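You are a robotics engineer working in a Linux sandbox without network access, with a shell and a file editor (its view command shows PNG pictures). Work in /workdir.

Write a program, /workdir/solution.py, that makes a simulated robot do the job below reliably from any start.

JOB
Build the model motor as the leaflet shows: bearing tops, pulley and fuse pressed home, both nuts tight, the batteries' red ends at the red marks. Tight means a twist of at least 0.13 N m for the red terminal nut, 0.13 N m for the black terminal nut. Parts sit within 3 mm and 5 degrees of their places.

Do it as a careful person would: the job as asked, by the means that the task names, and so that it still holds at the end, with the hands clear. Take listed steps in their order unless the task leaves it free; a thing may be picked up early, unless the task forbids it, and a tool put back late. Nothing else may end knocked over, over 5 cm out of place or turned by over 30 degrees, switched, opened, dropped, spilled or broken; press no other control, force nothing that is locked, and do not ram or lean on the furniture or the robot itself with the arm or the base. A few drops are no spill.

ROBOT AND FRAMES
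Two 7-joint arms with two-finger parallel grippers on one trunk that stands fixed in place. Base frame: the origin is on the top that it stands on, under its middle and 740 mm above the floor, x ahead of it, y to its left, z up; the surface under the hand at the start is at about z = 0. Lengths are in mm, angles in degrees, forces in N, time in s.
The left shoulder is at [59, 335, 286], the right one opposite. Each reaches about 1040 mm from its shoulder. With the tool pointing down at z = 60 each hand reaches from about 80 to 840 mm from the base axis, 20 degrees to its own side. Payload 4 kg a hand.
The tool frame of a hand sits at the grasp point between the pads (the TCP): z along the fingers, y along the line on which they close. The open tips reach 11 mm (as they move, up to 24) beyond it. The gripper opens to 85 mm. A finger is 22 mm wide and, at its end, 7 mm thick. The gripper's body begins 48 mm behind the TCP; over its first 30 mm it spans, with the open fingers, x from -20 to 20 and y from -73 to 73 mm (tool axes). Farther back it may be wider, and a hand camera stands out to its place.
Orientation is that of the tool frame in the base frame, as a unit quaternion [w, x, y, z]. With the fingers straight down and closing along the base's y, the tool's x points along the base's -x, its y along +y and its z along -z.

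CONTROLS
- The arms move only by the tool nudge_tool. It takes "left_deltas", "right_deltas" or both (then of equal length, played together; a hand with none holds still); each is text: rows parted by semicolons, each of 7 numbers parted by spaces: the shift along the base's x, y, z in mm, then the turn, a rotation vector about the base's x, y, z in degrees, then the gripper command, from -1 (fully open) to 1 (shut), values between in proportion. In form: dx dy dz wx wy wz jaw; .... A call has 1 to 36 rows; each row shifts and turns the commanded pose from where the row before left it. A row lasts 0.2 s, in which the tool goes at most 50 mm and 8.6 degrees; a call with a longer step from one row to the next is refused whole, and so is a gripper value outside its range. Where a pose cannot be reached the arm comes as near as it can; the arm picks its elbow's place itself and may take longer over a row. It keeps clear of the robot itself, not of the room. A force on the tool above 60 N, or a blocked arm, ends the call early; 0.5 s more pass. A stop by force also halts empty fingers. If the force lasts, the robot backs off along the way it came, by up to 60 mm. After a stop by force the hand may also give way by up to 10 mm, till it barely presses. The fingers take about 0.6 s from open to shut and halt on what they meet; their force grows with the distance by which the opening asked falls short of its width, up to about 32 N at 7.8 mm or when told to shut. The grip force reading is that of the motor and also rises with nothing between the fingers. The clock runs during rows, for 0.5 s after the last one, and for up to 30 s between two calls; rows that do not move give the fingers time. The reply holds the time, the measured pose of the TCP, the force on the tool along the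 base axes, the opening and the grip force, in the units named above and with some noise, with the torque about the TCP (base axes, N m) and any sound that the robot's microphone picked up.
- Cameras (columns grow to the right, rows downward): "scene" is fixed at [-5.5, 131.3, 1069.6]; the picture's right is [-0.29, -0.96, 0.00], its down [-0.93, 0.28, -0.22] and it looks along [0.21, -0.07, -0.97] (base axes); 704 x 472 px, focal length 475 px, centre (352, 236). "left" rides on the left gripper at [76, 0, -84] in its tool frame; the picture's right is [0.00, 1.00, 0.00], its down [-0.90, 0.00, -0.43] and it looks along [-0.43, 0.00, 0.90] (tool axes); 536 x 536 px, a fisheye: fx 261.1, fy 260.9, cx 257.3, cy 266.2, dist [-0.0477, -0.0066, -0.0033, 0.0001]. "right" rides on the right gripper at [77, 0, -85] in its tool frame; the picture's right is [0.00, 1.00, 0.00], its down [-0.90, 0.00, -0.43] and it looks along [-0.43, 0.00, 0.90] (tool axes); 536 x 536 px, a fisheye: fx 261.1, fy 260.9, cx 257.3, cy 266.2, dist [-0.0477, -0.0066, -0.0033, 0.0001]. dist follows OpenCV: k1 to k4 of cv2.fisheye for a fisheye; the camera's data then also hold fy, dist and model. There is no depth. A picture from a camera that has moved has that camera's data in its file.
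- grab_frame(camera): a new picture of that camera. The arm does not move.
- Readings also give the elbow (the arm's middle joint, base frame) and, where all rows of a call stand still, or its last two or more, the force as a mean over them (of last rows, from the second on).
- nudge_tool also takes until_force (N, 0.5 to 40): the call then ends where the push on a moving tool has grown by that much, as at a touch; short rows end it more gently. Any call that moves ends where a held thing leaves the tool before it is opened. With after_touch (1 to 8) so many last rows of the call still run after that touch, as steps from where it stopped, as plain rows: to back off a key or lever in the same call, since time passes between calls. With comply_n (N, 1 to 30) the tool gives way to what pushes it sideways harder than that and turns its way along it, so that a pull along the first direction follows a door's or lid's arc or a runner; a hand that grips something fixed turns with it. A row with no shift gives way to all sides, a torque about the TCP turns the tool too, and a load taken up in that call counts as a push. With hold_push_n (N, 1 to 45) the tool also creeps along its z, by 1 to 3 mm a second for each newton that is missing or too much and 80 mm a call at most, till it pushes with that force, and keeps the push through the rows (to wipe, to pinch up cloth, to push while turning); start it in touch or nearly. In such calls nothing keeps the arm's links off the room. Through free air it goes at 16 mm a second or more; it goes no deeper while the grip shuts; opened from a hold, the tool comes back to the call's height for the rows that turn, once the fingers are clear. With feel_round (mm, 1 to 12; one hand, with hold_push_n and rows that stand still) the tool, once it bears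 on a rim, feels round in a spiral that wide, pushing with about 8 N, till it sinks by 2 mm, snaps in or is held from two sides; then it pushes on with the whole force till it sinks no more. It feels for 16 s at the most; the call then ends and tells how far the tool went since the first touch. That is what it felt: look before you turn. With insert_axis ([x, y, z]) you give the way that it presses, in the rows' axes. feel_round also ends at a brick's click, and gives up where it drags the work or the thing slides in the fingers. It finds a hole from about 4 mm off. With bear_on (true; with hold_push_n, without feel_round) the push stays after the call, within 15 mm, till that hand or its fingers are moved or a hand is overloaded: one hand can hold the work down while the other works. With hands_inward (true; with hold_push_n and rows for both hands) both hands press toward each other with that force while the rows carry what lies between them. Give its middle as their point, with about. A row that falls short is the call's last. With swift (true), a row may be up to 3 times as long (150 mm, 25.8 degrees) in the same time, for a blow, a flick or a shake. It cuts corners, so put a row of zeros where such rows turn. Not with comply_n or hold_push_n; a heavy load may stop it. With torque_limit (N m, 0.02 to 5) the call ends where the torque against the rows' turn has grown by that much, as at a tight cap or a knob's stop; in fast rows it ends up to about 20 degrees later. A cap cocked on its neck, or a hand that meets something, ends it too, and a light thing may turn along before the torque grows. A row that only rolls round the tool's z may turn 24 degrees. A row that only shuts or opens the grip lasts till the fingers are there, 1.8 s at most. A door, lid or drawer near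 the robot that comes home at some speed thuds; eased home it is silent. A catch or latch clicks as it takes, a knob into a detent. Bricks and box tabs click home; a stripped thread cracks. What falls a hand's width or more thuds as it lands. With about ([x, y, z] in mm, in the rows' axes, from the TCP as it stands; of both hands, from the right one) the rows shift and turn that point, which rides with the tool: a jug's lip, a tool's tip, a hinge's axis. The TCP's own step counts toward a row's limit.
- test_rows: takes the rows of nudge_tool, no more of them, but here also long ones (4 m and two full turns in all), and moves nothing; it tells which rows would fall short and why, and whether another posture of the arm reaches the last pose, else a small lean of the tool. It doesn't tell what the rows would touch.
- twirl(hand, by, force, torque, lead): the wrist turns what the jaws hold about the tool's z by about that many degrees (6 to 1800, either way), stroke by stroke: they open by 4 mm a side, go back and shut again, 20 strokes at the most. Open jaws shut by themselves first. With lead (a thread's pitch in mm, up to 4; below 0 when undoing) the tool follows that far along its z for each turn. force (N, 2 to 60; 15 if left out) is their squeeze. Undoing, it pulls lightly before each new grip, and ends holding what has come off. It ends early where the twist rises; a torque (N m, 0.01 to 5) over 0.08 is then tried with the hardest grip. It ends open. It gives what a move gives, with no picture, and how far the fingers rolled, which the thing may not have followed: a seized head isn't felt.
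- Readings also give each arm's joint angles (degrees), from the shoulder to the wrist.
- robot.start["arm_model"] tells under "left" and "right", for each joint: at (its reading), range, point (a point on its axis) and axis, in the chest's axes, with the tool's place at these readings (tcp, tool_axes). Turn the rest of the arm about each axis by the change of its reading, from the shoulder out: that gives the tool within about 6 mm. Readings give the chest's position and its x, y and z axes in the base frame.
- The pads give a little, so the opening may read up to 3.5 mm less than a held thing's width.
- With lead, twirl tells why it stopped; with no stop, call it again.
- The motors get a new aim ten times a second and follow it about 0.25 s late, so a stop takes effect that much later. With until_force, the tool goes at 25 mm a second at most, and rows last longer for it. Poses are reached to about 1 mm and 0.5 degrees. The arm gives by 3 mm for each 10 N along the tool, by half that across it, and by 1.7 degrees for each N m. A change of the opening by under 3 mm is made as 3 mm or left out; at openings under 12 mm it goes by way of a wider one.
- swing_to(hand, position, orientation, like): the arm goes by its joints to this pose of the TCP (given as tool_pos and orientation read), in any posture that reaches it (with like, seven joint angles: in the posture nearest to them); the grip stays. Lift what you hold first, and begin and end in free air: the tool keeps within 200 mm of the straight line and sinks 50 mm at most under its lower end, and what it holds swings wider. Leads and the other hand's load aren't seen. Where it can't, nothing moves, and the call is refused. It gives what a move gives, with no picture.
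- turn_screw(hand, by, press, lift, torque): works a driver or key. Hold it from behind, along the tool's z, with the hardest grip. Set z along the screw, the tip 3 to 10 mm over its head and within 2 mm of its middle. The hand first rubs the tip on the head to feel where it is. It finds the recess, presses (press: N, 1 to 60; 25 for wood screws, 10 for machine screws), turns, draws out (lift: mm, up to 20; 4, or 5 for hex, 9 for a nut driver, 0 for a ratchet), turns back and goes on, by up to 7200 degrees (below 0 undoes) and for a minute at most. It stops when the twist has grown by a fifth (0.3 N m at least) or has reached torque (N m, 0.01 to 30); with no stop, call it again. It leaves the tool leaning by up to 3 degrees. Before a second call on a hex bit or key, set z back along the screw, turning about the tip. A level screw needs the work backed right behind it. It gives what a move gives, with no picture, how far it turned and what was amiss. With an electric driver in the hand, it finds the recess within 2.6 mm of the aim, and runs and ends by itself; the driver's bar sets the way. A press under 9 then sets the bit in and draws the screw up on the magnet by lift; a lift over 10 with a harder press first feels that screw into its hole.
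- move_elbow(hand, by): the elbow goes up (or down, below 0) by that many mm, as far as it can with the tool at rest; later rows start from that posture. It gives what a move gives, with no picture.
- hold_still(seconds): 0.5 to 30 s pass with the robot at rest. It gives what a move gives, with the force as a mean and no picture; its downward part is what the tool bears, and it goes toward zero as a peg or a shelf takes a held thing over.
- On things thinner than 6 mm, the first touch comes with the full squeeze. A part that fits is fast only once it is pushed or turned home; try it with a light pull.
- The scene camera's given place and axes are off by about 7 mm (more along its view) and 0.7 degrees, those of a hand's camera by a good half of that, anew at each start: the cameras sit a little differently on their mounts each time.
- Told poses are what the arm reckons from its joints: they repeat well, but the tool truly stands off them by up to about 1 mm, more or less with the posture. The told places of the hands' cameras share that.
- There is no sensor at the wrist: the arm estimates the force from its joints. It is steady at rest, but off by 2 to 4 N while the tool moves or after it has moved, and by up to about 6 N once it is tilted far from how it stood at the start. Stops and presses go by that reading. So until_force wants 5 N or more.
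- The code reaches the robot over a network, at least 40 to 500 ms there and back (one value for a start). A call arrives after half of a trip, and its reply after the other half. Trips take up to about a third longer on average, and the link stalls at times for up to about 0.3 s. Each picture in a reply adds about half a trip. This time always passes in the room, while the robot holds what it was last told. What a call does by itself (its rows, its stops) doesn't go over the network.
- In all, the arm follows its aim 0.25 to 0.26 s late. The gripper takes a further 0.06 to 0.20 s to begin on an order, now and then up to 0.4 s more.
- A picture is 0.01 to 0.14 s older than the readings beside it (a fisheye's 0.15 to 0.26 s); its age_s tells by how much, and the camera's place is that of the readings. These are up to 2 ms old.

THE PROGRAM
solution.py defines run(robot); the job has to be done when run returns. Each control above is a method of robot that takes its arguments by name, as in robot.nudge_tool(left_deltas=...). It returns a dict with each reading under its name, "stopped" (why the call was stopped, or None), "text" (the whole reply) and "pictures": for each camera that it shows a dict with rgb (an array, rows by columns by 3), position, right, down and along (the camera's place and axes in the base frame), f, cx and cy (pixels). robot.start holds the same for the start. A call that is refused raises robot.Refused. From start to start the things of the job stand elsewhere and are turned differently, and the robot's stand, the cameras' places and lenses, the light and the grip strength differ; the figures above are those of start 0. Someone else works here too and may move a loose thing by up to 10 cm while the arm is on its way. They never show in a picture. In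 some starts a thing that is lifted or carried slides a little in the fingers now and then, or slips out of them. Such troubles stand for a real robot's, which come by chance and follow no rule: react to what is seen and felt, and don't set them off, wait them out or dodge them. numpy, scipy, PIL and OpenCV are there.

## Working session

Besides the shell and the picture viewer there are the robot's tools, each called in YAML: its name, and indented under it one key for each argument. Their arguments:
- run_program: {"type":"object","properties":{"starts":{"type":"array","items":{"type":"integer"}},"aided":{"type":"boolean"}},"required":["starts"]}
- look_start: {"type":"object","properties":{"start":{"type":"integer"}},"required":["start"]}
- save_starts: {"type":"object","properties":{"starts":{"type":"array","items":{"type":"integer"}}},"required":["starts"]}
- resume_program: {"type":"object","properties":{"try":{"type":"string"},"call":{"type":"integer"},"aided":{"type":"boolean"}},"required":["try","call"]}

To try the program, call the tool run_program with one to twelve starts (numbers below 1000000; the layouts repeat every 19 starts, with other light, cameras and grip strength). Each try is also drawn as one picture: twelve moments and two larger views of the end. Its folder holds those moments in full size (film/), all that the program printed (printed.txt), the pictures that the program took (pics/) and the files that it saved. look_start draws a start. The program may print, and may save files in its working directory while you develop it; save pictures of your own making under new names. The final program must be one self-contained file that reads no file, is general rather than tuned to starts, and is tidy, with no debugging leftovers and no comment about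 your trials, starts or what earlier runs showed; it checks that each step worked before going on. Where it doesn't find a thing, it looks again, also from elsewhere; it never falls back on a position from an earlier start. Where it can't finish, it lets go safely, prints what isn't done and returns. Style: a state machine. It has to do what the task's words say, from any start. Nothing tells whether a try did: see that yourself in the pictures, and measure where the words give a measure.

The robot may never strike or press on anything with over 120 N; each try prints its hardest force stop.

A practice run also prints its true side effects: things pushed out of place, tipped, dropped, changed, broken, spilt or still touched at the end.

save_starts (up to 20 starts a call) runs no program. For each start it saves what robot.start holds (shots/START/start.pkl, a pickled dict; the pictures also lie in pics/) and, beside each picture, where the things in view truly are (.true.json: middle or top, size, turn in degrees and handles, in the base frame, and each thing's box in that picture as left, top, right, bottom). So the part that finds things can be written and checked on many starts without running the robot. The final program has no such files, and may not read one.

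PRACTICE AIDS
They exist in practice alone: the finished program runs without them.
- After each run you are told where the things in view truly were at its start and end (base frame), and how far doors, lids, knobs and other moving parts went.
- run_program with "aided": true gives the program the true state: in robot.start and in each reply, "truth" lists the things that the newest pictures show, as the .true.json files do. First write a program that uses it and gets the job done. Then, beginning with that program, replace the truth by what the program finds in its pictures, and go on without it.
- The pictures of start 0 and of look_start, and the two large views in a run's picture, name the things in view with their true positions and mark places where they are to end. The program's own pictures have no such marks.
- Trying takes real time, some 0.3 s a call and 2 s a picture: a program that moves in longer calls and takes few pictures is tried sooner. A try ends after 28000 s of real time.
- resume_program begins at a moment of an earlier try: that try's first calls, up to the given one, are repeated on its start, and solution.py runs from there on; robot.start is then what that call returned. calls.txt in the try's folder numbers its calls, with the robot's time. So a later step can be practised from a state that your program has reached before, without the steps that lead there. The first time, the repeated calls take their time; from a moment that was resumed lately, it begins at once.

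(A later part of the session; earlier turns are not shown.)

```bash
cd /workdir && wc -l src/*.py && cat src/i_bench.py
```

```text
   103 src/a_geom.py
    97 src/b_kin.py
   225 src/c_shape.py
   284 src/d_view.py
   217 src/e_kit.py
   267 src/f_search.py
   195 src/g_arm.py
   208 src/h_room.py
   297 src/i_bench.py
   213 src/j_grasp.py
   559 src/k_job.py
  2665 total


# ---------------------------------------------------------------------------
# What is known of the things on the table, and the looks that keep it up to date
# ---------------------------------------------------------------------------

CLUTTER_HEIGHT, SEATED = 12.0, 2.6
LOOKING = [downward(yaw, lean) for yaw in range(0, 360, 30) for lean in (0, 12, 30)]
ALL_ROUND = [downward(yaw, lean) @ turn(EX, roll) for yaw in range(0, 360, 30)
             for lean, roll in ((0, 0), (12, 0), (35, 0), (10, 25), (10, -25))]

# Where a part may lie, the likeliest first: whether over the base, about how high, and whether on other things.
BEDS = [(False, FLOOR, False), (True, PLATE + 2, False), (False, 12, True), (True, 32, True)]


def around(point, reach, cell=3):
    return Grid(np.asarray(point) - reach, np.asarray(point) + reach, cell)


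def level(frame):
    return pose((*frame[:2, 3], 0), turn(EZ, heading(frame[:3, 0])))


class Bench:
    """The base with what is built on it, the loose parts, and the other things in the way."""

    def __init__(self, room):
        self.room = room
        self.base, self.loose, self.built = None, [], {}
        self.views, self.decoys, self.beds = [], [], BEDS[:1]
        self.ground = Grid((-30, -1000), (640, 760), 3)
        self.rough = np.ones(self.ground.size, bool)
        self.fixtures = NOTHING

    def placed(self, step):
        return Part(step.kind, self.base.frame @ self.built[step.name])

    def goal(self, step):
        """The frame that a step's part is to have, given how the part that takes it stands."""
        seat = step.seat
        if step.host in self.built:
            change = self.built[step.host] @ inverse(STEP[step.host].seat)
            seat = pose((*apply(change, seat[:3, 3])[:2], seat[2, 3]), level(change)[:3, :3] @ seat[:3, :3])
        return self.base.frame @ seat

    def way(self, step):
        return self.base.frame[:3, :3] @ step.way

    def is_pinned(self, step):
        """Whether a later step's part has been built over the seat of this one."""
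        lifted = Part(step.kind, shifted(self.goal(step), 8 * EZ))
        return any(self.placed(later).share_in(lifted) > 0
                   for later in STEPS[STEPS.index(step) + 1:] if later.name in self.built)

    def things(self, but=None):
        """The base and all parts; but may name one of them, or a step, to be left out."""
        return ([thing for thing in (self.base, *self.loose) if thing is not None and thing is not but]
                + [self.placed(step) for step in STEPS if step.name in self.built and step is not but])

    def blockers(self, but=None):
        return [thing.blocker for thing in self.things(but)]

    def missing(self):
        wanted = [step.kind for step in STEPS if step.name not in self.built]
        for part in self.loose:
            if part.kind in wanted:
                wanted.remove(part.kind)
        return wanted

    def obstacles(self, point, reach, but=None):
        """Points on all solid things that a hand working at a point could meet."""
        points = np.vstack([self.fixtures, self.room.feet] + [thing.cloud for thing in self.things(but)])
        distances = np.linalg.norm(points - point, axis=1)
        points = points[(distances < reach) & (points[:, 2] > 0.2 * distances - 10)]
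        points = points[np.argsort(-points[:, 2])]
        return points[np.unique(np.round(points / 2).astype(int) @ (1 << 24, 1 << 12, 1), return_index=True)[1]]

    def clutter(self, view, point):
        """Points on the rims, nests and cloths that a view shows round a point."""
        points = around(point, 60, 1.5).points(CLUTTER_HEIGHT - 4).reshape(-1, 3)
        points = points[sample(view.roughness, view.project(points)) > 0.06]
        behind = view.at_height(view.project(points), TABLE)
        points = points[view.sees(behind, [(thing.kind.shape, thing.frame, 2.5) for thing in self.things()])]
        return np.vstack([points * (1, 1, 0) + EZ * z for z in (CLUTTER_HEIGHT - 5, CLUTTER_HEIGHT)])

    def on_table(self, point):
        return self.room.leeway(point) > 0 and np.hypot(*(self.room.fixed[:, :2] - point[:2]).T).min() > 35

    def on_base(self, point):
        return (np.abs(apply(inverse(self.base.frame), point))[:2] < BASE.shape.high[:2]).all()

    def floor_at(self, point):
        return PLATE + 2 if self.on_base(point) else FLOOR

    # Looking

    def look_at(self, point, distance, arms=None, rotations=LOOKING, unlike=(), others=None):
        """Take a picture of a point with an empty hand, if possible from another side than the
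        given views and not from behind the others; None if no hand can."""
        point = np.asarray(point, float)
        obstacles = self.obstacles(point, 400)
        options = []
        for arm in (arm for arm in arms or self.room.arms if not len(arm.load)):
            for cost, tool, joints in self.room.viewpoints(arm, point, distance, rotations):
                camera = tool @ arm.mount
                turned = min((gap(camera, v.camera)[1] for v in unlike), default=0)
                aside = min((slope(unit(camera[:3, 3] - point), unit(v.eye - point)) for v in unlike), default=0)
                cost += self.room.is_parked(arm) - min(turned, 70) / 15 - min(aside, 25) / 7
                cost += 5 * any(shape.hides(*(apply(inverse(frame), p) for p in (camera[:3, 3], [point])), 3)[0]
                                for shape, frame, _ in others or ())
                options.append((cost, arm, tool, joints))
        options.sort(key=lambda option: option[0])
        clear = (o for o in options if hand_clearance(o[2], FULL_OPENING, obstacles) > 15)
        for _, arm, tool, joints in itertools.islice(clear, 5):
            with suppress(Refusal):
                self.room.rise(arm)
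                arm.open_to(FULL_OPENING)
                self.room.travel(arm, tool, joints)
                return arm.look()
        return None

    def look_twice(self, point, distance=170, earlier=(), others=None):
        """Pictures of a point from two more sides, added to the earlier ones."""
        views = list(earlier)
        for _ in range(2):
            views += filter(None, [self.look_at(point, distance, unlike=views, others=others)])
        if not views:
            raise Refusal("no camera can be brought there")
        return views

    def sweep(self, places, distance=260):
        """Add pictures of those of the places that are on the table to the views."""
        for x, y in places:
            if self.room.sides[0] + 110 < y < self.room.sides[1] - 110:
                self.views = self.views[-27:] + list(filter(None, [self.look_at((x, y, 0), distance)]))

    # The base

    def find_base(self, views):
        """Search the views, one at a time, for the base; tells whether it was found."""
        grid, found = Grid((60, -600), (540, 600), 8), []
        for place in itertools.islice(filter(self.on_table, spots(BASE, views, grid, TABLE)), 3):
            for view in best_views(views, place, 80, 2):
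                found += [locate_base(view, frame) for frame in guesses(BASE, [view], place, TABLE)]
        trace('find_base', [(round(f.support, 2), np.round(f.frame[:3, 3])) for f in found])
        best = max(found, key=lambda f: f.support, default=None)
        if best is None or best.support < 0.35:
            return False
        self.base = Part(BASE, level(best.frame))
        return True

    def track_base(self, views, others=()):
        """Refit the base in new views; tells whether it still stands about where it did."""
        others = [*others, *self.blockers(self.base)]
        for doubt in (2.5, 8):
            found = fit(BASE.shape, self.base.frame, views, (doubt, doubt, 1, 0.3, 0.3, doubt),
                        reaches(views, self.base.middle, doubt), others, level(self.base.frame))
            trace('base', round(found.support, 2), np.round(found.frame[:3, 3] - self.base.frame[:3, 3], 2), round(found.frame[2, 3], 1))
            if found.support > (0.4 if gap(found.frame, self.base.frame)[0] < 1.5 else 0.5):
                self.base.frame = found.frame
                return True
        return False

    def regain_base(self):
        """Find the base again after it has been moved."""
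        views = self.look_twice(self.base.middle, 260)
        if not (self.find_base(views) and self.track_base(self.look_twice(self.base.middle, 200))):
            raise Trouble("the base is not to be seen")

    def calibrate(self, arm):
        """Learn how an arm's camera sits by looking at the base from several sides."""
        views = []
        for _ in range(9):
            view = self.look_at(apply(self.base.frame, EZ * PLATE), 185, [arm], ALL_ROUND, views)
            if view is None:
                continue
            before = self.base.frame
            if locate_base(view, before).support < 0.4 and self.find_base([view]):
                if gap(before, self.base.frame)[0] > 8:
                    views, self.views = [], []
            views.append(view)
            frame = calibrate(arm.lens, views, self.base.frame) if len(views) >= 5 else None
            if frame is not None:
                self.base.frame, arm.calibrated = frame, True
                self.views += views
                return
        raise Trouble(f"the {arm.name} camera could not be calibrated on the base")

    # The loose parts

    def is_mistaken(self, part, views):
        """Whether another kind of its colour explains better what the views show of a part."""
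        kinds = {step.kind for step in STEPS if step.kind.colour == part.kind.colour} - {part.kind}
        rivals = (identify(kind, views, part.middle, self.floor_at(part.middle), self.blockers()) for kind in kinds)
        return any(rival.score > part.score and rival.overlaps(part) for rival in filter(None, rivals))

    def select(self, found, views):
        """The best of some finds that are missing parts and leave room for each other."""
        wanted, taken = self.missing(), []
        for part in sorted(found, key=lambda p: -p.score):
            if part.kind in wanted and not any(map(part.overlaps, taken)) and not self.is_mistaken(part, views):
                wanted.remove(part.kind)
                taken.append(part)
        return taken

    def search(self, views, grid, leads=()):
        """The missing parts that the views show on a grid, or where some leads lie."""
        wanted, found, taken = self.missing(), [], []
        for on_base, floor, askew in self.beds:
            known = self.things(self.base if on_base else None)
            for kind in dict.fromkeys(wanted):
                barred = [decoy for decoy in self.decoys if decoy.kind is kind]
                barred += [thing for thing in known if not askew or kind.colour in thing.kind.shape.colours]
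                places = [lead.middle for lead in leads if lead.kind is kind] + list(spots(kind, views, grid, floor))
                found += candidates(kind, wanted.count(kind), views,
                                    filter(self.on_base if on_base else self.on_table, places),
                                    barred, [thing.blocker for thing in known], floor, askew)
            taken = self.select(found, views)
            trace('search', floor, [(p.kind.name, round(p.score, 2), np.round(p.middle)) for p in taken if len(self.beds) > 1])
            if any(part.score >= SURE for part in taken):
                break
        return taken

    def seek(self):
        """Search the views for the parts that are still missing."""
        while self.missing() and self.views:
            found = self.search(self.views, self.ground)
            self.loose += found
            if not found:
                break

    def examine(self, part):
        """Look closely at a doubtful part from two sides, and keep what is found there."""
        self.loose.remove(part)
        with suppress(Refusal):
            views = self.look_twice(part.middle)
            for thing in self.search(views, around(part.middle, 130), [part]):
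                if np.linalg.norm(thing.middle - part.middle) < 25 and thing.score > 0.5:
                    thing.score = max(thing.score, SURE)
                if thing.score >= SURE:
                    self.loose.append(thing)
        if not any(thing.overlaps(part) for thing in self.loose):
            self.decoys.append(part)

    def map_ground(self):
        """Note where the table is not known to be bare, and the stands that the armature lies on."""
        rough, weights = self.ground.mosaic(self.views, 3, lambda v: np.float32(v.roughness > 0.035))
        table = self.ground.mosaic(self.views, 0, lambda v: v.likeness("table"))[0]
        self.rough = (rough > 0.25) | (weights < 0.02) | (table < 0.4)
        for part in self.loose:
            if part.kind is ARMATURE and ARMATURE.foot(part.frame) > 7:
                self.fixtures = apply(pose(part.frame[:3, 3], level(part.frame)[:3, :3]), STANDS.cloud)

    def free_spots(self, part, count=3):
        """Places on bare ground, well apart, where a part may be set down; the handiest first."""
        taken = self.rough.copy()
        for points in [self.fixtures] + [thing.cloud for thing in self.things()]:
            taken[self.ground.cells(points)] = True
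        room = cv2.distanceTransform(np.uint8(~taken), cv2.DIST_L2, 5) * self.ground.cell - part.kind.shape.radius
        points = self.ground.points(TABLE)
        remoteness = np.hypot(points[..., 0] - 300, 0.4 * points[..., 1])
        merit = np.where(room > 8, np.minimum(room, 45) - remoteness / 6, -np.inf)
        found = []
        while len(found) < count and np.isfinite(merit.max()):
            found.append(points.reshape(-1, 3)[merit.argmax()])
            merit[np.linalg.norm(points - found[-1], axis=2) < 130] = -np.inf
        return found

    # The built parts

    def check(self, step, views, last_seen, finished):
        """Measure a part that should be in its seat; gives whether it is, and the best fit.

        A part that is not yet finished may stand short of its seat. The fits start in the seat, where the
        part was last seen, short of the seat, and caught on the rim on each side."""
        kind, way, others = step.kind, self.way(step), self.blockers(step)
        goal = self.goal(step)
        last_seen, slack = kind.nearest(last_seen, goal), 0.0 if finished else max(step.depth - 2, 6)
        marks, basis, widths = corners(kind.shape.low, kind.shape.high), self.base.frame[:3, :3], (5, 3, 2, 1.5)
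        on_rims = [pose(goal[:3, 3] + 4 * side - 2 * way, turn(np.cross(side, EZ), lean) @ goal[:3, :3])
                   for axis, lean in zip(basis.T, (7, 4)) for side in (axis, -axis)]
        starts = [(1.0, last_seen), (1.0, shifted(goal, -4 * way))] + [(0.92, start) for start in on_rims]

        def error(frame):
            misses = apply(kind.nearest(frame, goal), marks) - apply(goal, marks)
            return np.linalg.norm(misses + way * np.clip(-misses.mean(0) @ way, 0, slack), axis=1).max()
        fits = [(1.15, fit(kind.shape, goal, views, (0.6, 0.6, 0.15, 0.3, 0.3, 1), widths, others, basis=basis))]
        for trust, start in starts:
            found = fit(kind.shape, start, views, (2, 2, 2, 2, 2, 3), widths, others, basis=basis)
            if (found.frame - goal)[:3] @ (*kind.shape.middle, 1) @ way < 1.5:
                fits.append((trust, found))
        best = max(fits, key=lambda f: f[0] * f[1].support)[1]
        trace('check', step.name, [(round(f.support, 2), round(float(error(f.frame)), 1)) for _, f in fits], np.round(apply(inverse(self.base.frame), kind.nearest(best.frame, goal)[:3, 3]) - step.seat[:3, 3], 1))
        seated = is_borne_out(best) and error(best.frame) < SEATED
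        if seated:
            self.built[step.name] = inverse(self.base.frame) @ kind.nearest(best.frame, goal)
        return seated, best
```

```bash
cd /workdir && cat src/f_search.py src/e_kit.py
```

```text
# ---------------------------------------------------------------------------
# Finding things in pictures
# ---------------------------------------------------------------------------

# The score from which a find needs no closer look.
SURE = 0.6


class Part:
    """A thing of the kit, where it was seen, and how well the pictures bore that out."""

    def __init__(self, kind, frame, score=1.0, trust=1.0):
        self.kind, self.frame, self.score, self.trust = kind, frame, score, trust
        self.misses, self.bumps = 0, np.zeros((0, 3))

    @property
    def middle(self):
        return apply(self.frame, self.kind.shape.middle)

    @property
    def cloud(self):
        return apply(self.frame, self.kind.shape.cloud)

    @property
    def blocker(self):
        return self.kind.shape, self.frame, 0.7

    def covers(self, point):
        return np.hypot(*(self.cloud[:, :2] - point[:2]).T).min() < 4

    def share_in(self, other):
        local = apply(inverse(other.frame) @ self.frame, self.kind.shape.skin[0][::7])
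        return ((local > other.kind.shape.low) & (local < other.kind.shape.high)).all(1).mean()

    def overlaps(self, other):
        return max(self.share_in(other), other.share_in(self)) > 0.25


class Grid:
    """A level grid of square cells between two corners."""

    def __init__(self, low, high, cell):
        self.low, self.cell = np.array(low[:2], float), cell
        self.size = (np.ceil((np.array(high[:2]) - self.low) / cell) + 1).astype(int)
        self.places = self.low + cell * np.indices(self.size).transpose(1, 2, 0)

    def points(self, z):
        return np.dstack([self.places, np.full(self.size, float(z))])

    def cells(self, points):
        return tuple(np.clip(np.round((points[..., :2] - self.low) / self.cell).astype(int), 0, self.size - 1).T)

    def mosaic(self, views, z, layer):
        """The mean over the views of layer(view), nearer views counting more, and its weight."""
        points, total, weights = self.points(z), 0.0, 1e-9
        for view in views:
            pixels = view.project(points)
            weight = (sample(view.clear, pixels) * view.in_picture(pixels)
                      * (300 / np.linalg.norm(points - view.eye, axis=2)) ** 6)
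            total, weights = total + weight * sample(layer(view), pixels), weights + weight
        return total / weights, weights


def spots(kind, views, grid, floor):
    """The places on a grid where a patch of the kind's colour and size shows, the plainest first."""
    size = np.sqrt(np.sort(kind.shape.high - kind.shape.low)[:2].prod())
    like, _ = grid.mosaic(views, floor + kind.waist, lambda v: v.likeness(kind.colour))
    sigma = 0.45 * size / grid.cell
    blob = cv2.GaussianBlur(like, None, sigma) - cv2.GaussianBlur(like, None, 2.5 * sigma)
    peaks = (blob > 0.05) & (blob >= cv2.dilate(blob, np.ones((5, 5))))
    alone = blob * (1 - cv2.GaussianBlur(like, None, 4 * sigma)) ** 3
    return grid.points(floor + kind.waist)[peaks][np.argsort(-alone[peaks])]


def best_views(views, point, radius, count):
    """The nearest views that show the surroundings of a point, each from another side if possible."""
    around = point + radius * np.array([EX, -EX, EY, -EY, 0 * EZ])
    options = [(np.linalg.norm(v.eye - point) * (1 + 1.5 * np.mean(~v.sees(around))), v)
               for v in views if v.sees(around).sum() >= 3]
    chosen = []
    while options and len(chosen) < count:
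        def cost(option):
            apart = min((slope(unit(option[1].eye - point), unit(v.eye - point)) for v in chosen), default=25)
            return option[0] * (1.5 - min(apart, 25) / 50)
        best = min(options, key=cost)
        options.remove(best)
        if not chosen or best[0] < 2 * np.linalg.norm(chosen[0].eye - point):
            chosen.append(best[1])
    return chosen


class Stencil:
    """Scores poses of a part near a point: its colours should show inside its outline, not round it."""

    def __init__(self, kind, views, point, play):
        self.kind, self.views, self.height = kind, views, point[2]
        cell = 1.9 * kind.shape.spacing
        reach = int(np.ceil(play / cell))
        extent = 2 * kind.shape.radius + (reach + 5) * cell
        self.grid = Grid(point - extent, point + extent, cell)
        self.shifts = np.indices((2 * reach + 1,) * 2).reshape(2, -1).T - reach
        self.names = [name for name in COLOURS if name in kind.shape.colours]
        self.labels = np.array([self.names.index(c) + 1 if c in COLOURS else -1 for c in kind.shape.skin[2]])
        self.layers = []
        for view in views:
            pixels = view.project(self.grid.points(self.height))
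            layers = [sample(view.likeness(name), pixels) for name in [kind.colour] + self.names]
            self.layers.append(np.array(layers).ravel())

    def scores(self, frame):
        """The score for each shift of a frame."""
        points, total = apply(frame, self.kind.shape.skin[0]), 0.0
        offsets = self.shifts @ (self.grid.size[1], 1)
        for view, layers in zip(self.views, self.layers):
            way = points - view.eye
            order = np.argsort(-np.einsum("nk,nk->n", way, way))
            drawn = np.zeros(self.grid.size, np.int16)
            flat = view.eye + way * (self.height - view.eye[2]) / way[:, 2:]
            drawn[self.grid.cells(flat[order])] = self.labels[order]
            inside = np.flatnonzero(drawn > 0)
            ring = np.flatnonzero((cv2.dilate((drawn != 0).astype(np.uint8), np.ones((5, 5))) > 0) & (drawn == 0))
            inside = inside + drawn.ravel()[inside].astype(int) * drawn.size
            if len(inside):
                total = total + (layers.take(inside + offsets[:, None], mode="clip").mean(1)
                                 - layers.take(ring + offsets[:, None], mode="clip").mean(1))
        return total / len(self.views) + np.zeros(len(offsets))

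    def best(self, frame):
        scores = self.scores(frame)
        shift = self.shifts[scores.argmax()] * self.grid.cell
        return Part(self.kind, shifted(frame, (*shift, 0)), float(scores.max()))

    def tipped(self, guess):
        """A guess tipped, turned and lifted, in ever smaller steps, for as long as that makes it score better."""
        for size in (24, 12, 6):
            moves = np.vstack([np.eye(6)[2:], -np.eye(6)[2:]]) * np.repeat([size / 3, np.radians(size)], 3)
            for _ in range(4):
                before, middle = guess, pose(guess.middle)
                guess = max([guess] + [self.best(middle @ twist(move) @ inverse(middle) @ guess.frame)
                                       for move in moves], key=lambda s: s.score)
                if guess is before:
                    break
        return guess


def guesses(kind, views, place, floor, askew=False):
    """Rough poses for a part that lies near a place: up to two clearly different ones for each rest.

    With askew, the part may lean on other things."""
    stencil = Stencil(kind, views, np.array([*place[:2], floor + kind.waist]), 6 + 0.25 * kind.shape.radius)
    kept = []
    for lies in kind.lies:
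        found = sorted((stencil.best(shifted(lie, (*place[:2], floor))) for lie in lies), key=lambda s: -s.score)
        apart = [s for s in found if gap(kind.nearest(s.frame, found[0].frame), found[0].frame)[1] > 50]
        kept += found[:1] + [s for s in apart[:1] if s.score > 0.85 * found[0].score]
    if askew:
        kept = [stencil.tipped(guess) for guess in kept]
    best = max(guess.score for guess in kept)
    return [guess.frame for guess in kept if guess.score > max(0.7 * best, 0.15)]


def reaches(views, point, doubt):
    """Search widths in pixels for a fit that starts up to doubt mm off."""
    first = max(doubt * view.focal[0] / np.linalg.norm(view.eye - point) for view in views)
    return np.geomspace(np.clip(first, 2.5, 12), 1.5, 4)


def locate_base(view, near):
    """The base's pose as one picture alone shows it, when it stands about at a frame."""
    fits = []
    for farther in (0, 9, -9, 18, -18):
        start = shifted(near, farther * unit(near[:3, 3] - view.eye))
        start = Stencil(BASE, [view], apply(start, (0, 0, PLATE)), 12).best(start).frame
        for doubt, spread in ((7, (8, 8, 3, 1, 1, 4)), (2, (8, 8, 8, 3, 3, 3))):
            found = fit(BASE.shape, start, [view], spread, reaches([view], near[:3, 3], doubt))
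            start = found.frame
        fits.append(found)
        if found.support > 0.6:
            break
    return max(fits, key=lambda f: f.support)


def calibrate(lens, views, near):
    """Find how a camera sits from views of the base from several sides; gives the base's pose.

    The lens is left as it was, and None is given, if the views do not agree."""
    fits = [(view, locate_base(view, near)) for view in views]
    seen = [(view.told, inverse(view.camera) @ found.frame) for view, found in fits if found.support > 0.5]
    marks = corners((-80, -60, PLATE), (80, 60, PLATE))[::2]

    def misses(x):
        base = apply(near @ twist(x[6:]), marks)
        return np.array([apply(told @ twist(x[:6]) @ relative, marks) - base for told, relative in seen])

    def residuals(x):
        base = near @ twist(x[6:])
        return np.r_[misses(x).ravel(), x[:3] / 20, x[3:6] * 30, base[2, 3], 300 * base[:2, 2]]

    if len(seen) < 4:
        return None
    solution = least_squares(residuals, np.zeros(12), loss="soft_l1", f_scale=0.4).x
    if np.median(np.abs(misses(solution))) > 0.5:
        return None
    lens.correction = twist(solution[:6])
    return near @ twist(solution[6:])


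def settle(kind, views, frame, doubt, others=()):
    """Fit a lying part that is up to doubt mm off, first as it should rest, then more freely."""
    middle = apply(frame, kind.shape.middle)
    rough = fit(kind.shape, frame, views, (4, 4, 3, 1, 1, 6), reaches(views, middle, doubt), others)
    return fit(kind.shape, rough.frame, views, (2, 2, 2, 4, 4, 4), (2.5, 2, 1.5), others)


def rate(kind, views, found):
    """How well colours and edges together bear out a fitted pose; very plain edges will do alone."""
    colours = Stencil(kind, views, apply(found.frame, kind.shape.middle), 0).scores(found.frame)[0]
    return float(max(colours, 1.5 * (found.support - 0.5), 0) * found.support) ** (kind.rigour / 2)


def identify(kind, views, place, floor, others=(), known=None, trust=1.0, askew=False):
    """The best pose for a part of this kind near a place, or None.

    A known frame is tried too; its score is multiplied by trust."""
    near = best_views(views, place, 0.6 * kind.shape.radius, 2 if known is None else 3)
    found = []
    for frame in guesses(kind, near, place, floor, askew) + ([] if known is None else [known]) if near else []:
        fitted = settle(kind, near, frame, 3 + 0.03 * kind.shape.radius, others)
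        sunk = max(-kind.foot(fitted.frame) - 1.5, 0)
        unusual = max((fitted.frame @ a)[2, :3] @ kind.rests[0][2] for a in kind.alike) < 0.95
        weight = np.exp(-sunk / 8 - 0.04 * unusual) * (trust if frame is known else 1)
        found.append(Part(kind, fitted.frame, weight * rate(kind, near, fitted)))
    return max(found, key=lambda s: s.score, default=None)


def steady(kind, views, frame, others):
    """The pose in which a part lies squarely on the table or a tray, if the views allow that."""
    square = kind.steadied(frame)
    if square is None:
        return frame
    fits = [(0.85, fit(kind.shape, frame, views, (2, 2, 2, 4, 4, 4), (2, 1.5), others))]
    for floor in (TABLE, TRAY):
        drop = floor - kind.foot(square)
        if abs(drop) < 4:
            fits.append((1 - (drop / 12) ** 2, fit(kind.shape, shifted(square, drop * EZ), views,
                                                   (2, 2, 0.12, 0.05, 0.05, 4), (4, 3, 2, 1.5), others)))
    trace('steady', [(round(f.support, 2), round(kind.foot(f.frame), 1)) for _, f in fits])
    return max(fits, key=lambda f: f[0] * f[1].support)[1].frame


def candidates(kind, count, views, places, barred, blockers, floor, askew):
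    """Poses for a kind at the first few places that are clear of the barred things.

    More places are tried while fewer than count of the finds are sure; one that is askew never is."""
    places = (place for place in places if not any(thing.covers(place) for thing in barred))
    finds = filter(None, (identify(kind, views, place, floor, blockers, askew=askew) for place in places))
    found = []
    for rank, part in enumerate(itertools.islice(finds, 8 if askew else 20), 1):
        if askew:
            part.score = min(part.score, 0.5 + part.score / 10)
        if part.score > (0.45 if askew else 0.35) and not any(part.overlaps(thing) for thing in barred):
            found.append(part)
        if rank >= 3 + 2 * count and sum(p.score >= SURE for p in found) >= count:
            break
    return found


# ---------------------------------------------------------------------------
# The kit: its parts, how they may lie and be held, and the steps of the leaflet
# ---------------------------------------------------------------------------

TABLE, TRAY, PLATE = 0.0, 5.0, 14.0
FLOOR = (TABLE + TRAY) / 2
AXIS_Y, AXIS_Z = 26.0, 57.7
BOTH = (-1, 1)

UPRIGHT = np.eye(3)
ON_FACE, ON_EDGE, ON_HEAD = turn(EY, 90), turn(EX, 90), turn(EX, 180)
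HALF_TURNS = [UPRIGHT, turn(EZ, 180)]
FLIPS = HALF_TURNS + [turn(EX, 180), turn(EY, 180)]


# The pads close along one axis on the box between the x, y and z bounds, all taken in the axes of basis;
# toll is an extra cost for a grip that hides the part from the hand's camera.
Grip = namedtuple("Grip", "axis x y z basis toll", defaults=(UPRIGHT, 0.0))


class Kind:
    """A kind of part.

    grips: the places where the pads may close on it; rests: the ways in which it may lie;
    alike: turns about its middle that leave it the same; round_axis: the axis about which any turn
    leaves it the same; stands: the rests in which it may be set down to be taken from above;
    rigour: over 1 for a kind that is easily confused with other things, as a bearing top is with a label."""

    def __init__(self, name, colour, solids, grips, rests, alike=(UPRIGHT,), round_axis=None, spacing=1.2,
                 stands=(UPRIGHT,), rigour=1.0):
        self.name, self.colour, self.shape, self.rigour = name, colour, Shape(solids, spacing), rigour
        self.grips = [Grip(*grip) for grip in grips]
        self.rests, self.round_axis, self.stands = rests, round_axis, list(stands)
        self.waist = min(min(self.shape.high - self.shape.low) / 2, 16)
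        middle = pose(self.shape.middle)
        self.alike = [middle @ pose(rotation=r) @ inverse(middle) for r in alike]

    @cached_property
    def lies(self):
        """For each rest, frames turned all ways about the vertical, the coloured faces over the origin."""
        step = min(np.degrees(3 * self.shape.spacing / self.shape.radius), 10)
        anchor = self.shape.skin[0][self.shape.skin[2] == self.colour].mean(0)
        lies = []
        for rest in self.rests:
            first = self.resting(rest, (0, 0, 0))
            first = shifted(first, -apply(first, anchor) * (1, 1, 0))
            same = [gap(self.nearest(pose(rotation=turn(EZ, a)) @ first, first), first)[1] < 1 for a in (90, 180)]
            span = 1 if same[0] else 180 if same[1] else 360
            lies.append([pose(rotation=turn(EZ, yaw)) @ first for yaw in ticks(0, span, step)])
        return lies

    def spins(self, frame):
        """The frame turned about the part's round axis, if it has one; a lying part keeps y near level."""
        if self.round_axis is None:
            return [frame]
        axis, angles = frame[:3, :3] @ self.round_axis, range(0, 360, 15)
        if abs(axis[2]) < 0.9:
            frame = self.spun(frame, np.cross(EZ, axis))
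            angles = [a + b for a in (0, 180) for b in (0, 4, -4, 8, -8, 15, -15, 24, -24)]
        return [frame @ pose(rotation=turn(self.round_axis, angle)) for angle in angles]

    def variants(self, frame):
        """All frames that describe the part standing at this frame."""
        return [spin for a in self.alike for spin in self.spins(frame @ a)]

    def spun(self, frame, y):
        """The frame turned about the round axis till its y axis is nearest to y."""
        local = y @ frame[:3, :3]
        angle = np.degrees(np.arctan2(np.cross(EY, local) @ self.round_axis, local[1]))
        return frame @ pose(rotation=turn(self.round_axis, angle))

    def nearest(self, frame, goal):
        """Of all frames that describe the part standing at frame, the one most like goal."""
        frames = [frame @ a for a in self.alike]
        if self.round_axis is not None:
            frames = [self.spun(f, goal[:3, 1]) for f in frames]
        return min(frames, key=lambda f: gap(f, goal)[1])

    def steadied(self, frame, most=12):
        """The frame with its lean taken out, or None if the part leans by more than most."""
        lean = frame[2, :3]
        if self.round_axis is not None and abs(lean @ self.round_axis) < 0.7:
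            upward = unit(lean - self.round_axis * (lean @ self.round_axis))
        else:
            upward = np.round(0.7 * lean)
        if not upward.any() or slope(lean, upward) > most:
            return None
        middle = pose(self.shape.middle)
        return frame @ middle @ twist(np.r_[0, 0, 0, np.cross(upward, lean)]) @ inverse(middle)

    def foot(self, frame):
        """The height of the part's lowest point."""
        return float((self.shape.cloud @ frame[2, :3]).min() + frame[2, 3])

    def resting(self, rotation, position):
        """The frame of the part with its middle over a position and its lowest point on it."""
        drop = self.foot(pose(rotation=rotation))
        return pose(np.array(position, float) - [*(rotation @ self.shape.middle)[:2], drop], rotation)


def yoke_side(s):
    return ([Box((-19.8, 19.8), (35.5 * s, 38.2 * s), (0, 45), "steel"),
             Box((-17.8, 17.8), (22.5 * s, 33.5 * s), (3.2, 28.5), "dark")]
            + walls((0, 28 * s), (35.6, 11), 1.7, (3.2, 37.8), "dark"))


def magnet(name, colour):
    bounds = (-17, 17), (-5, 5), (0, 30)
    return Kind(name, colour, [Box(*bounds, colour)], [(1, *bounds), (0, *bounds)],
                [UPRIGHT, ON_EDGE, ON_FACE], FLIPS)


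def nut(name, colour):
    return Kind(name, colour,
                [Cylinder(2, (0, 3.2), 6, colour), Cylinder(2, (3.2, 14.4), 9.3, colour),
                 disc((0, 0, 14.4), 2.6, EZ, "hole"), disc((0, 0, 0), 2.6, -EZ, "hole")],
                [(1, (0, 0), (-9.3, 9.3), (3.2, 14.4))],
                [UPRIGHT, ON_FACE, turn(EY, 45), turn(EY, 135), ON_HEAD], round_axis=EZ, spacing=1.0,
                stands=[UPRIGHT, ON_FACE])


def corner_grip(angle):
    """A grip across a diagonal of the fuse, to get it out of a narrow place."""
    basis = turn(EY, -angle)
    x, _, z = (np.array([(9.4 * np.sign(angle), 0, 12.2), (-7.3 * np.sign(angle), 0, -6.6)]) @ basis).T
    return 0, sorted(x), (-1.5, 1.5), (z.mean() - 0.5, z.mean() + 0.5), basis


BASE = Kind(
    "base", "cream",
    [Box((-107.5, 107.5), (-74.5, 74.5), (0, PLATE), "cream", 8)]
    + walls((-24, AXIS_Y), (41, 78), 2.4, (PLATE, 18), "cream")
    + [wall for s in BOTH for wall in walls((62 * s, AXIS_Y), (10.8, 24.8), 2.7, (PLATE, 23), "cream")]
    + [wall for y in (62, -10) for wall in walls((32, y), (17, 17), 2.4, (PLATE, 18), "cream")]
    + [Cylinder(2, (PLATE, 67), 2.3, "metal", (32, y, 0)) for y in (62, -10)]
    + [wall for x in (-68, -6) for wall in walls((x, -52), (52.4, 28), 2.4, (PLATE, 22.6), "dark")]
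    + [Box((x - 26.2, x + 26.2), (-66, -38), (PLATE, PLATE + 0.3), "dark") for x in (-68, -6)]
    + walls((56, -52), (15.6, 4.2), 2.5, (PLATE, 21.7), "dark")
    + [disc((52, 62, PLATE), 4.8, EZ, "red"), disc((52, -10, PLATE), 4.8, EZ, "dark")],
    [], [UPRIGHT], spacing=2.5)
YOKE = Kind("yoke", "steel", [Box((-19.8, 19.8), (-35.5, 35.5), (0, 3.2), "steel")] + yoke_side(1) + yoke_side(-1),
            [(1, (-20, 20), (-38.3, 38.3), (0, 45)), (1, (-19, 19), (20.8, 38.3), (3, 38)),
             (0, (-19.8, 19.8), (21, 38), (3, 38))],
            [UPRIGHT, ON_FACE, ON_EDGE, ON_HEAD], HALF_TURNS, spacing=1.8, stands=[UPRIGHT, ON_FACE])
RED_MAGNET, BLUE_MAGNET = magnet("red magnet", "red"), magnet("blue magnet", "blue")
POST = Kind("bearing post", "blue",
            [Box((-5, 5), (-12, 12), (0, 9.2), "blue"), Box((-7, 7), (-16, 16), (9.2, 40.3), "blue")]
            + [Box((-7, 7), (3.2 * s, 16 * s), (40.3, 47), "blue") for s in BOTH]
            + [Cylinder(2, (47, 52.8), 2.1, "blue", (0, 10 * s, 0)) for s in BOTH],
            [(axis, (-7, 7), (-16, 16), (9.2, 47)) for axis in (0, 1)],
            [UPRIGHT, ON_FACE, ON_EDGE], HALF_TURNS)
ARMATURE = Kind("armature", "copper",
                [Cylinder(0, (-47, 110), 2.8, "metal"), Cylinder(0, (-18, 18), 18.9, "core"),
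                 Cylinder(0, (-22, 22), 13.5, "copper"), Cylinder(0, (22, 46.2), 3.9, "sleeve"),
                 Cylinder(0, (46.2, 66.2), 7.9, "copper"), Cylinder(0, (-28, -25), 6, "white"),
                 Cylinder(0, (73.5, 76.5), 6, "white"), Cylinder(0, (94.5, 96.5), 5, "metal")],
                [(1, (46.2, 66.2), (-7.9, 7.9), (0, 0))],
                [UPRIGHT, turn(EY, 8)], round_axis=EX, spacing=1.5)
TOP = Kind("bearing top", "white",
           [Box((-6.5, 6.5), (-16.3, 16.3), (0, 12), "white", 4.7)]
           + [disc((0, 10 * s, 6 + 6 * t), 2.25, t * EZ, "hole") for s in BOTH for t in BOTH],
           [(1, (-2, 2), (-16.3, 16.3), (0, 12)), (0, (-6.5, 6.5), (-11, 11), (0, 12))],
           [UPRIGHT, ON_FACE], FLIPS, spacing=1.0, rigour=1.35)
PULLEY = Kind("pulley", "orange",
              [Cylinder(2, (0, 3.5), 16, "orange"), Cylinder(2, (3.5, 9.7), 13, "orange"),
               Cylinder(2, (9.7, 13.2), 16, "orange"), disc((0, 0, 13.2), 3.4, EZ, "hole"),
               disc((0, 0, 0), 3.4, -EZ, "hole")],
              [(1, (0, 0), (-16, 16), (0, 13.2))], [UPRIGHT, ON_FACE], [UPRIGHT, ON_HEAD], EZ,
              stands=[ON_FACE])
HOLDER = Kind("brush holder", "brown",
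              walls((0, 0), (5.8, 5.8), 5.1, (0, 48), "brown")
              + [Box((-4, 4), (8, 19.8), (39.5, 47.3), "brass"), Box((-3, 3), (19.8, 27), (40.5, 46.6), "dark")],
              [(0, (-8, 8), (-8, 8), (0, 48)), (1, (-8, 8), (-8, 8), (0, 38))],
              [UPRIGHT, ON_FACE, ON_FACE.T, ON_EDGE, turn(EX, -65), ON_HEAD], stands=[UPRIGHT, ON_FACE])
RED_NUT, BLACK_NUT = nut("red nut", "red"), nut("black nut", "dark")
FUSE = Kind("fuse", "yellow",
            [Box((-9.4, 9.4), (-3, 3), (0, 12.2), "yellow"), Box((-7.3, 7.3), (-1.5, 1.5), (-6.6, 0), "metal")],
            [(axis, (-9.4, 9.4), (-3, 3), (0, 12.2), UPRIGHT, 2.5 * axis) for axis in (0, 1)]
            + [(2, (-7.3, 7.3), (-2, 2), (-6.6, 12.2))] + [corner_grip(s * a) for a in (30, 48, 66) for s in BOTH],
            [ON_EDGE, UPRIGHT, ON_HEAD, ON_FACE], HALF_TURNS, spacing=0.8, stands=[UPRIGHT, ON_EDGE])
BATTERY = Kind("battery", "green",
               [Cylinder(0, (-23.4, 11.3), 12.9, "green"), Cylinder(0, (11.3, 23.4), 12.9, "red"),
                Cylinder(0, (23.4, 25.8), 2.5, "metal")],
               [(1, (-23, 23), (-13, 13), (0, 0))], [UPRIGHT, ON_FACE.T], round_axis=EX, spacing=1.5)

# From the commutator's rear end to the outer face of a pulley that is home.
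HUB_SPAN = 63.9

# The two stands that hold the armature in its tray, in the frame of the armature lying on them.
STANDS = Shape([Box((x - 4, x + 4), (-15, 15), (-24, 5), "dark") for x in (-36, 86)])

# seat: the part's frame on the base; depth: how far it slides in, along way; host: the step whose
# part takes it; finish: what is still to be done once it is there; drop: how far short of its
# seat it is let go.
Step = namedtuple("Step", "name kind seat depth host finish way drop", defaults=(None, None, -EZ, 0.0))

STEPS = [
    Step("yoke", YOKE, pose((-24, AXIS_Y, PLATE)), 4.0),
    Step("red magnet", RED_MAGNET, pose((-24, AXIS_Y + 28, 42.7)), 9.3, "yoke"),
    Step("blue magnet", BLUE_MAGNET, pose((-24, AXIS_Y - 28, 42.7)), 9.3, "yoke"),
    Step("rear post", POST, pose((-62, AXIS_Y, 14.3)), 9.0),
    Step("front post", POST, pose((62, AXIS_Y, 14.3)), 9.0),
    Step("armature", ARMATURE, pose((-24.2, AXIS_Y, AXIS_Z)), 6.5),
    Step("rear bearing top", TOP, pose((-62, AXIS_Y, 61.5)), 6.0, "rear post", "press"),
    Step("front bearing top", TOP, pose((62, AXIS_Y, 61.5)), 6.0, "front post", "press"),
    Step("pulley", PULLEY, pose((72.5, AXIS_Y, AXIS_Z), ON_FACE), 13.0, "armature", "pinch", -EX, 1.5),
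    Step("red side brush holder", HOLDER, pose((32, 62, PLATE), turn(EZ, 180)), 53.0),
    Step("black side brush holder", HOLDER, pose((32, -10, PLATE)), 53.0),
    Step("red nut", RED_NUT, pose((32, 62, 62)), 5.0, None, "tighten"),
    Step("black nut", BLACK_NUT, pose((32, -10, 62)), 5.0, None, "tighten"),
    Step("fuse", FUSE, pose((56, -52, 21.7)), 6.6, None, "press"),
    Step("rear battery", BATTERY, pose((-68.6, -52, 27.2)), 8.4, drop=2.0),
    Step("front battery", BATTERY, pose((-6.6, -52, 27.2)), 8.4, drop=2.0),
]
STEP = {step.name: step for step in STEPS}
```

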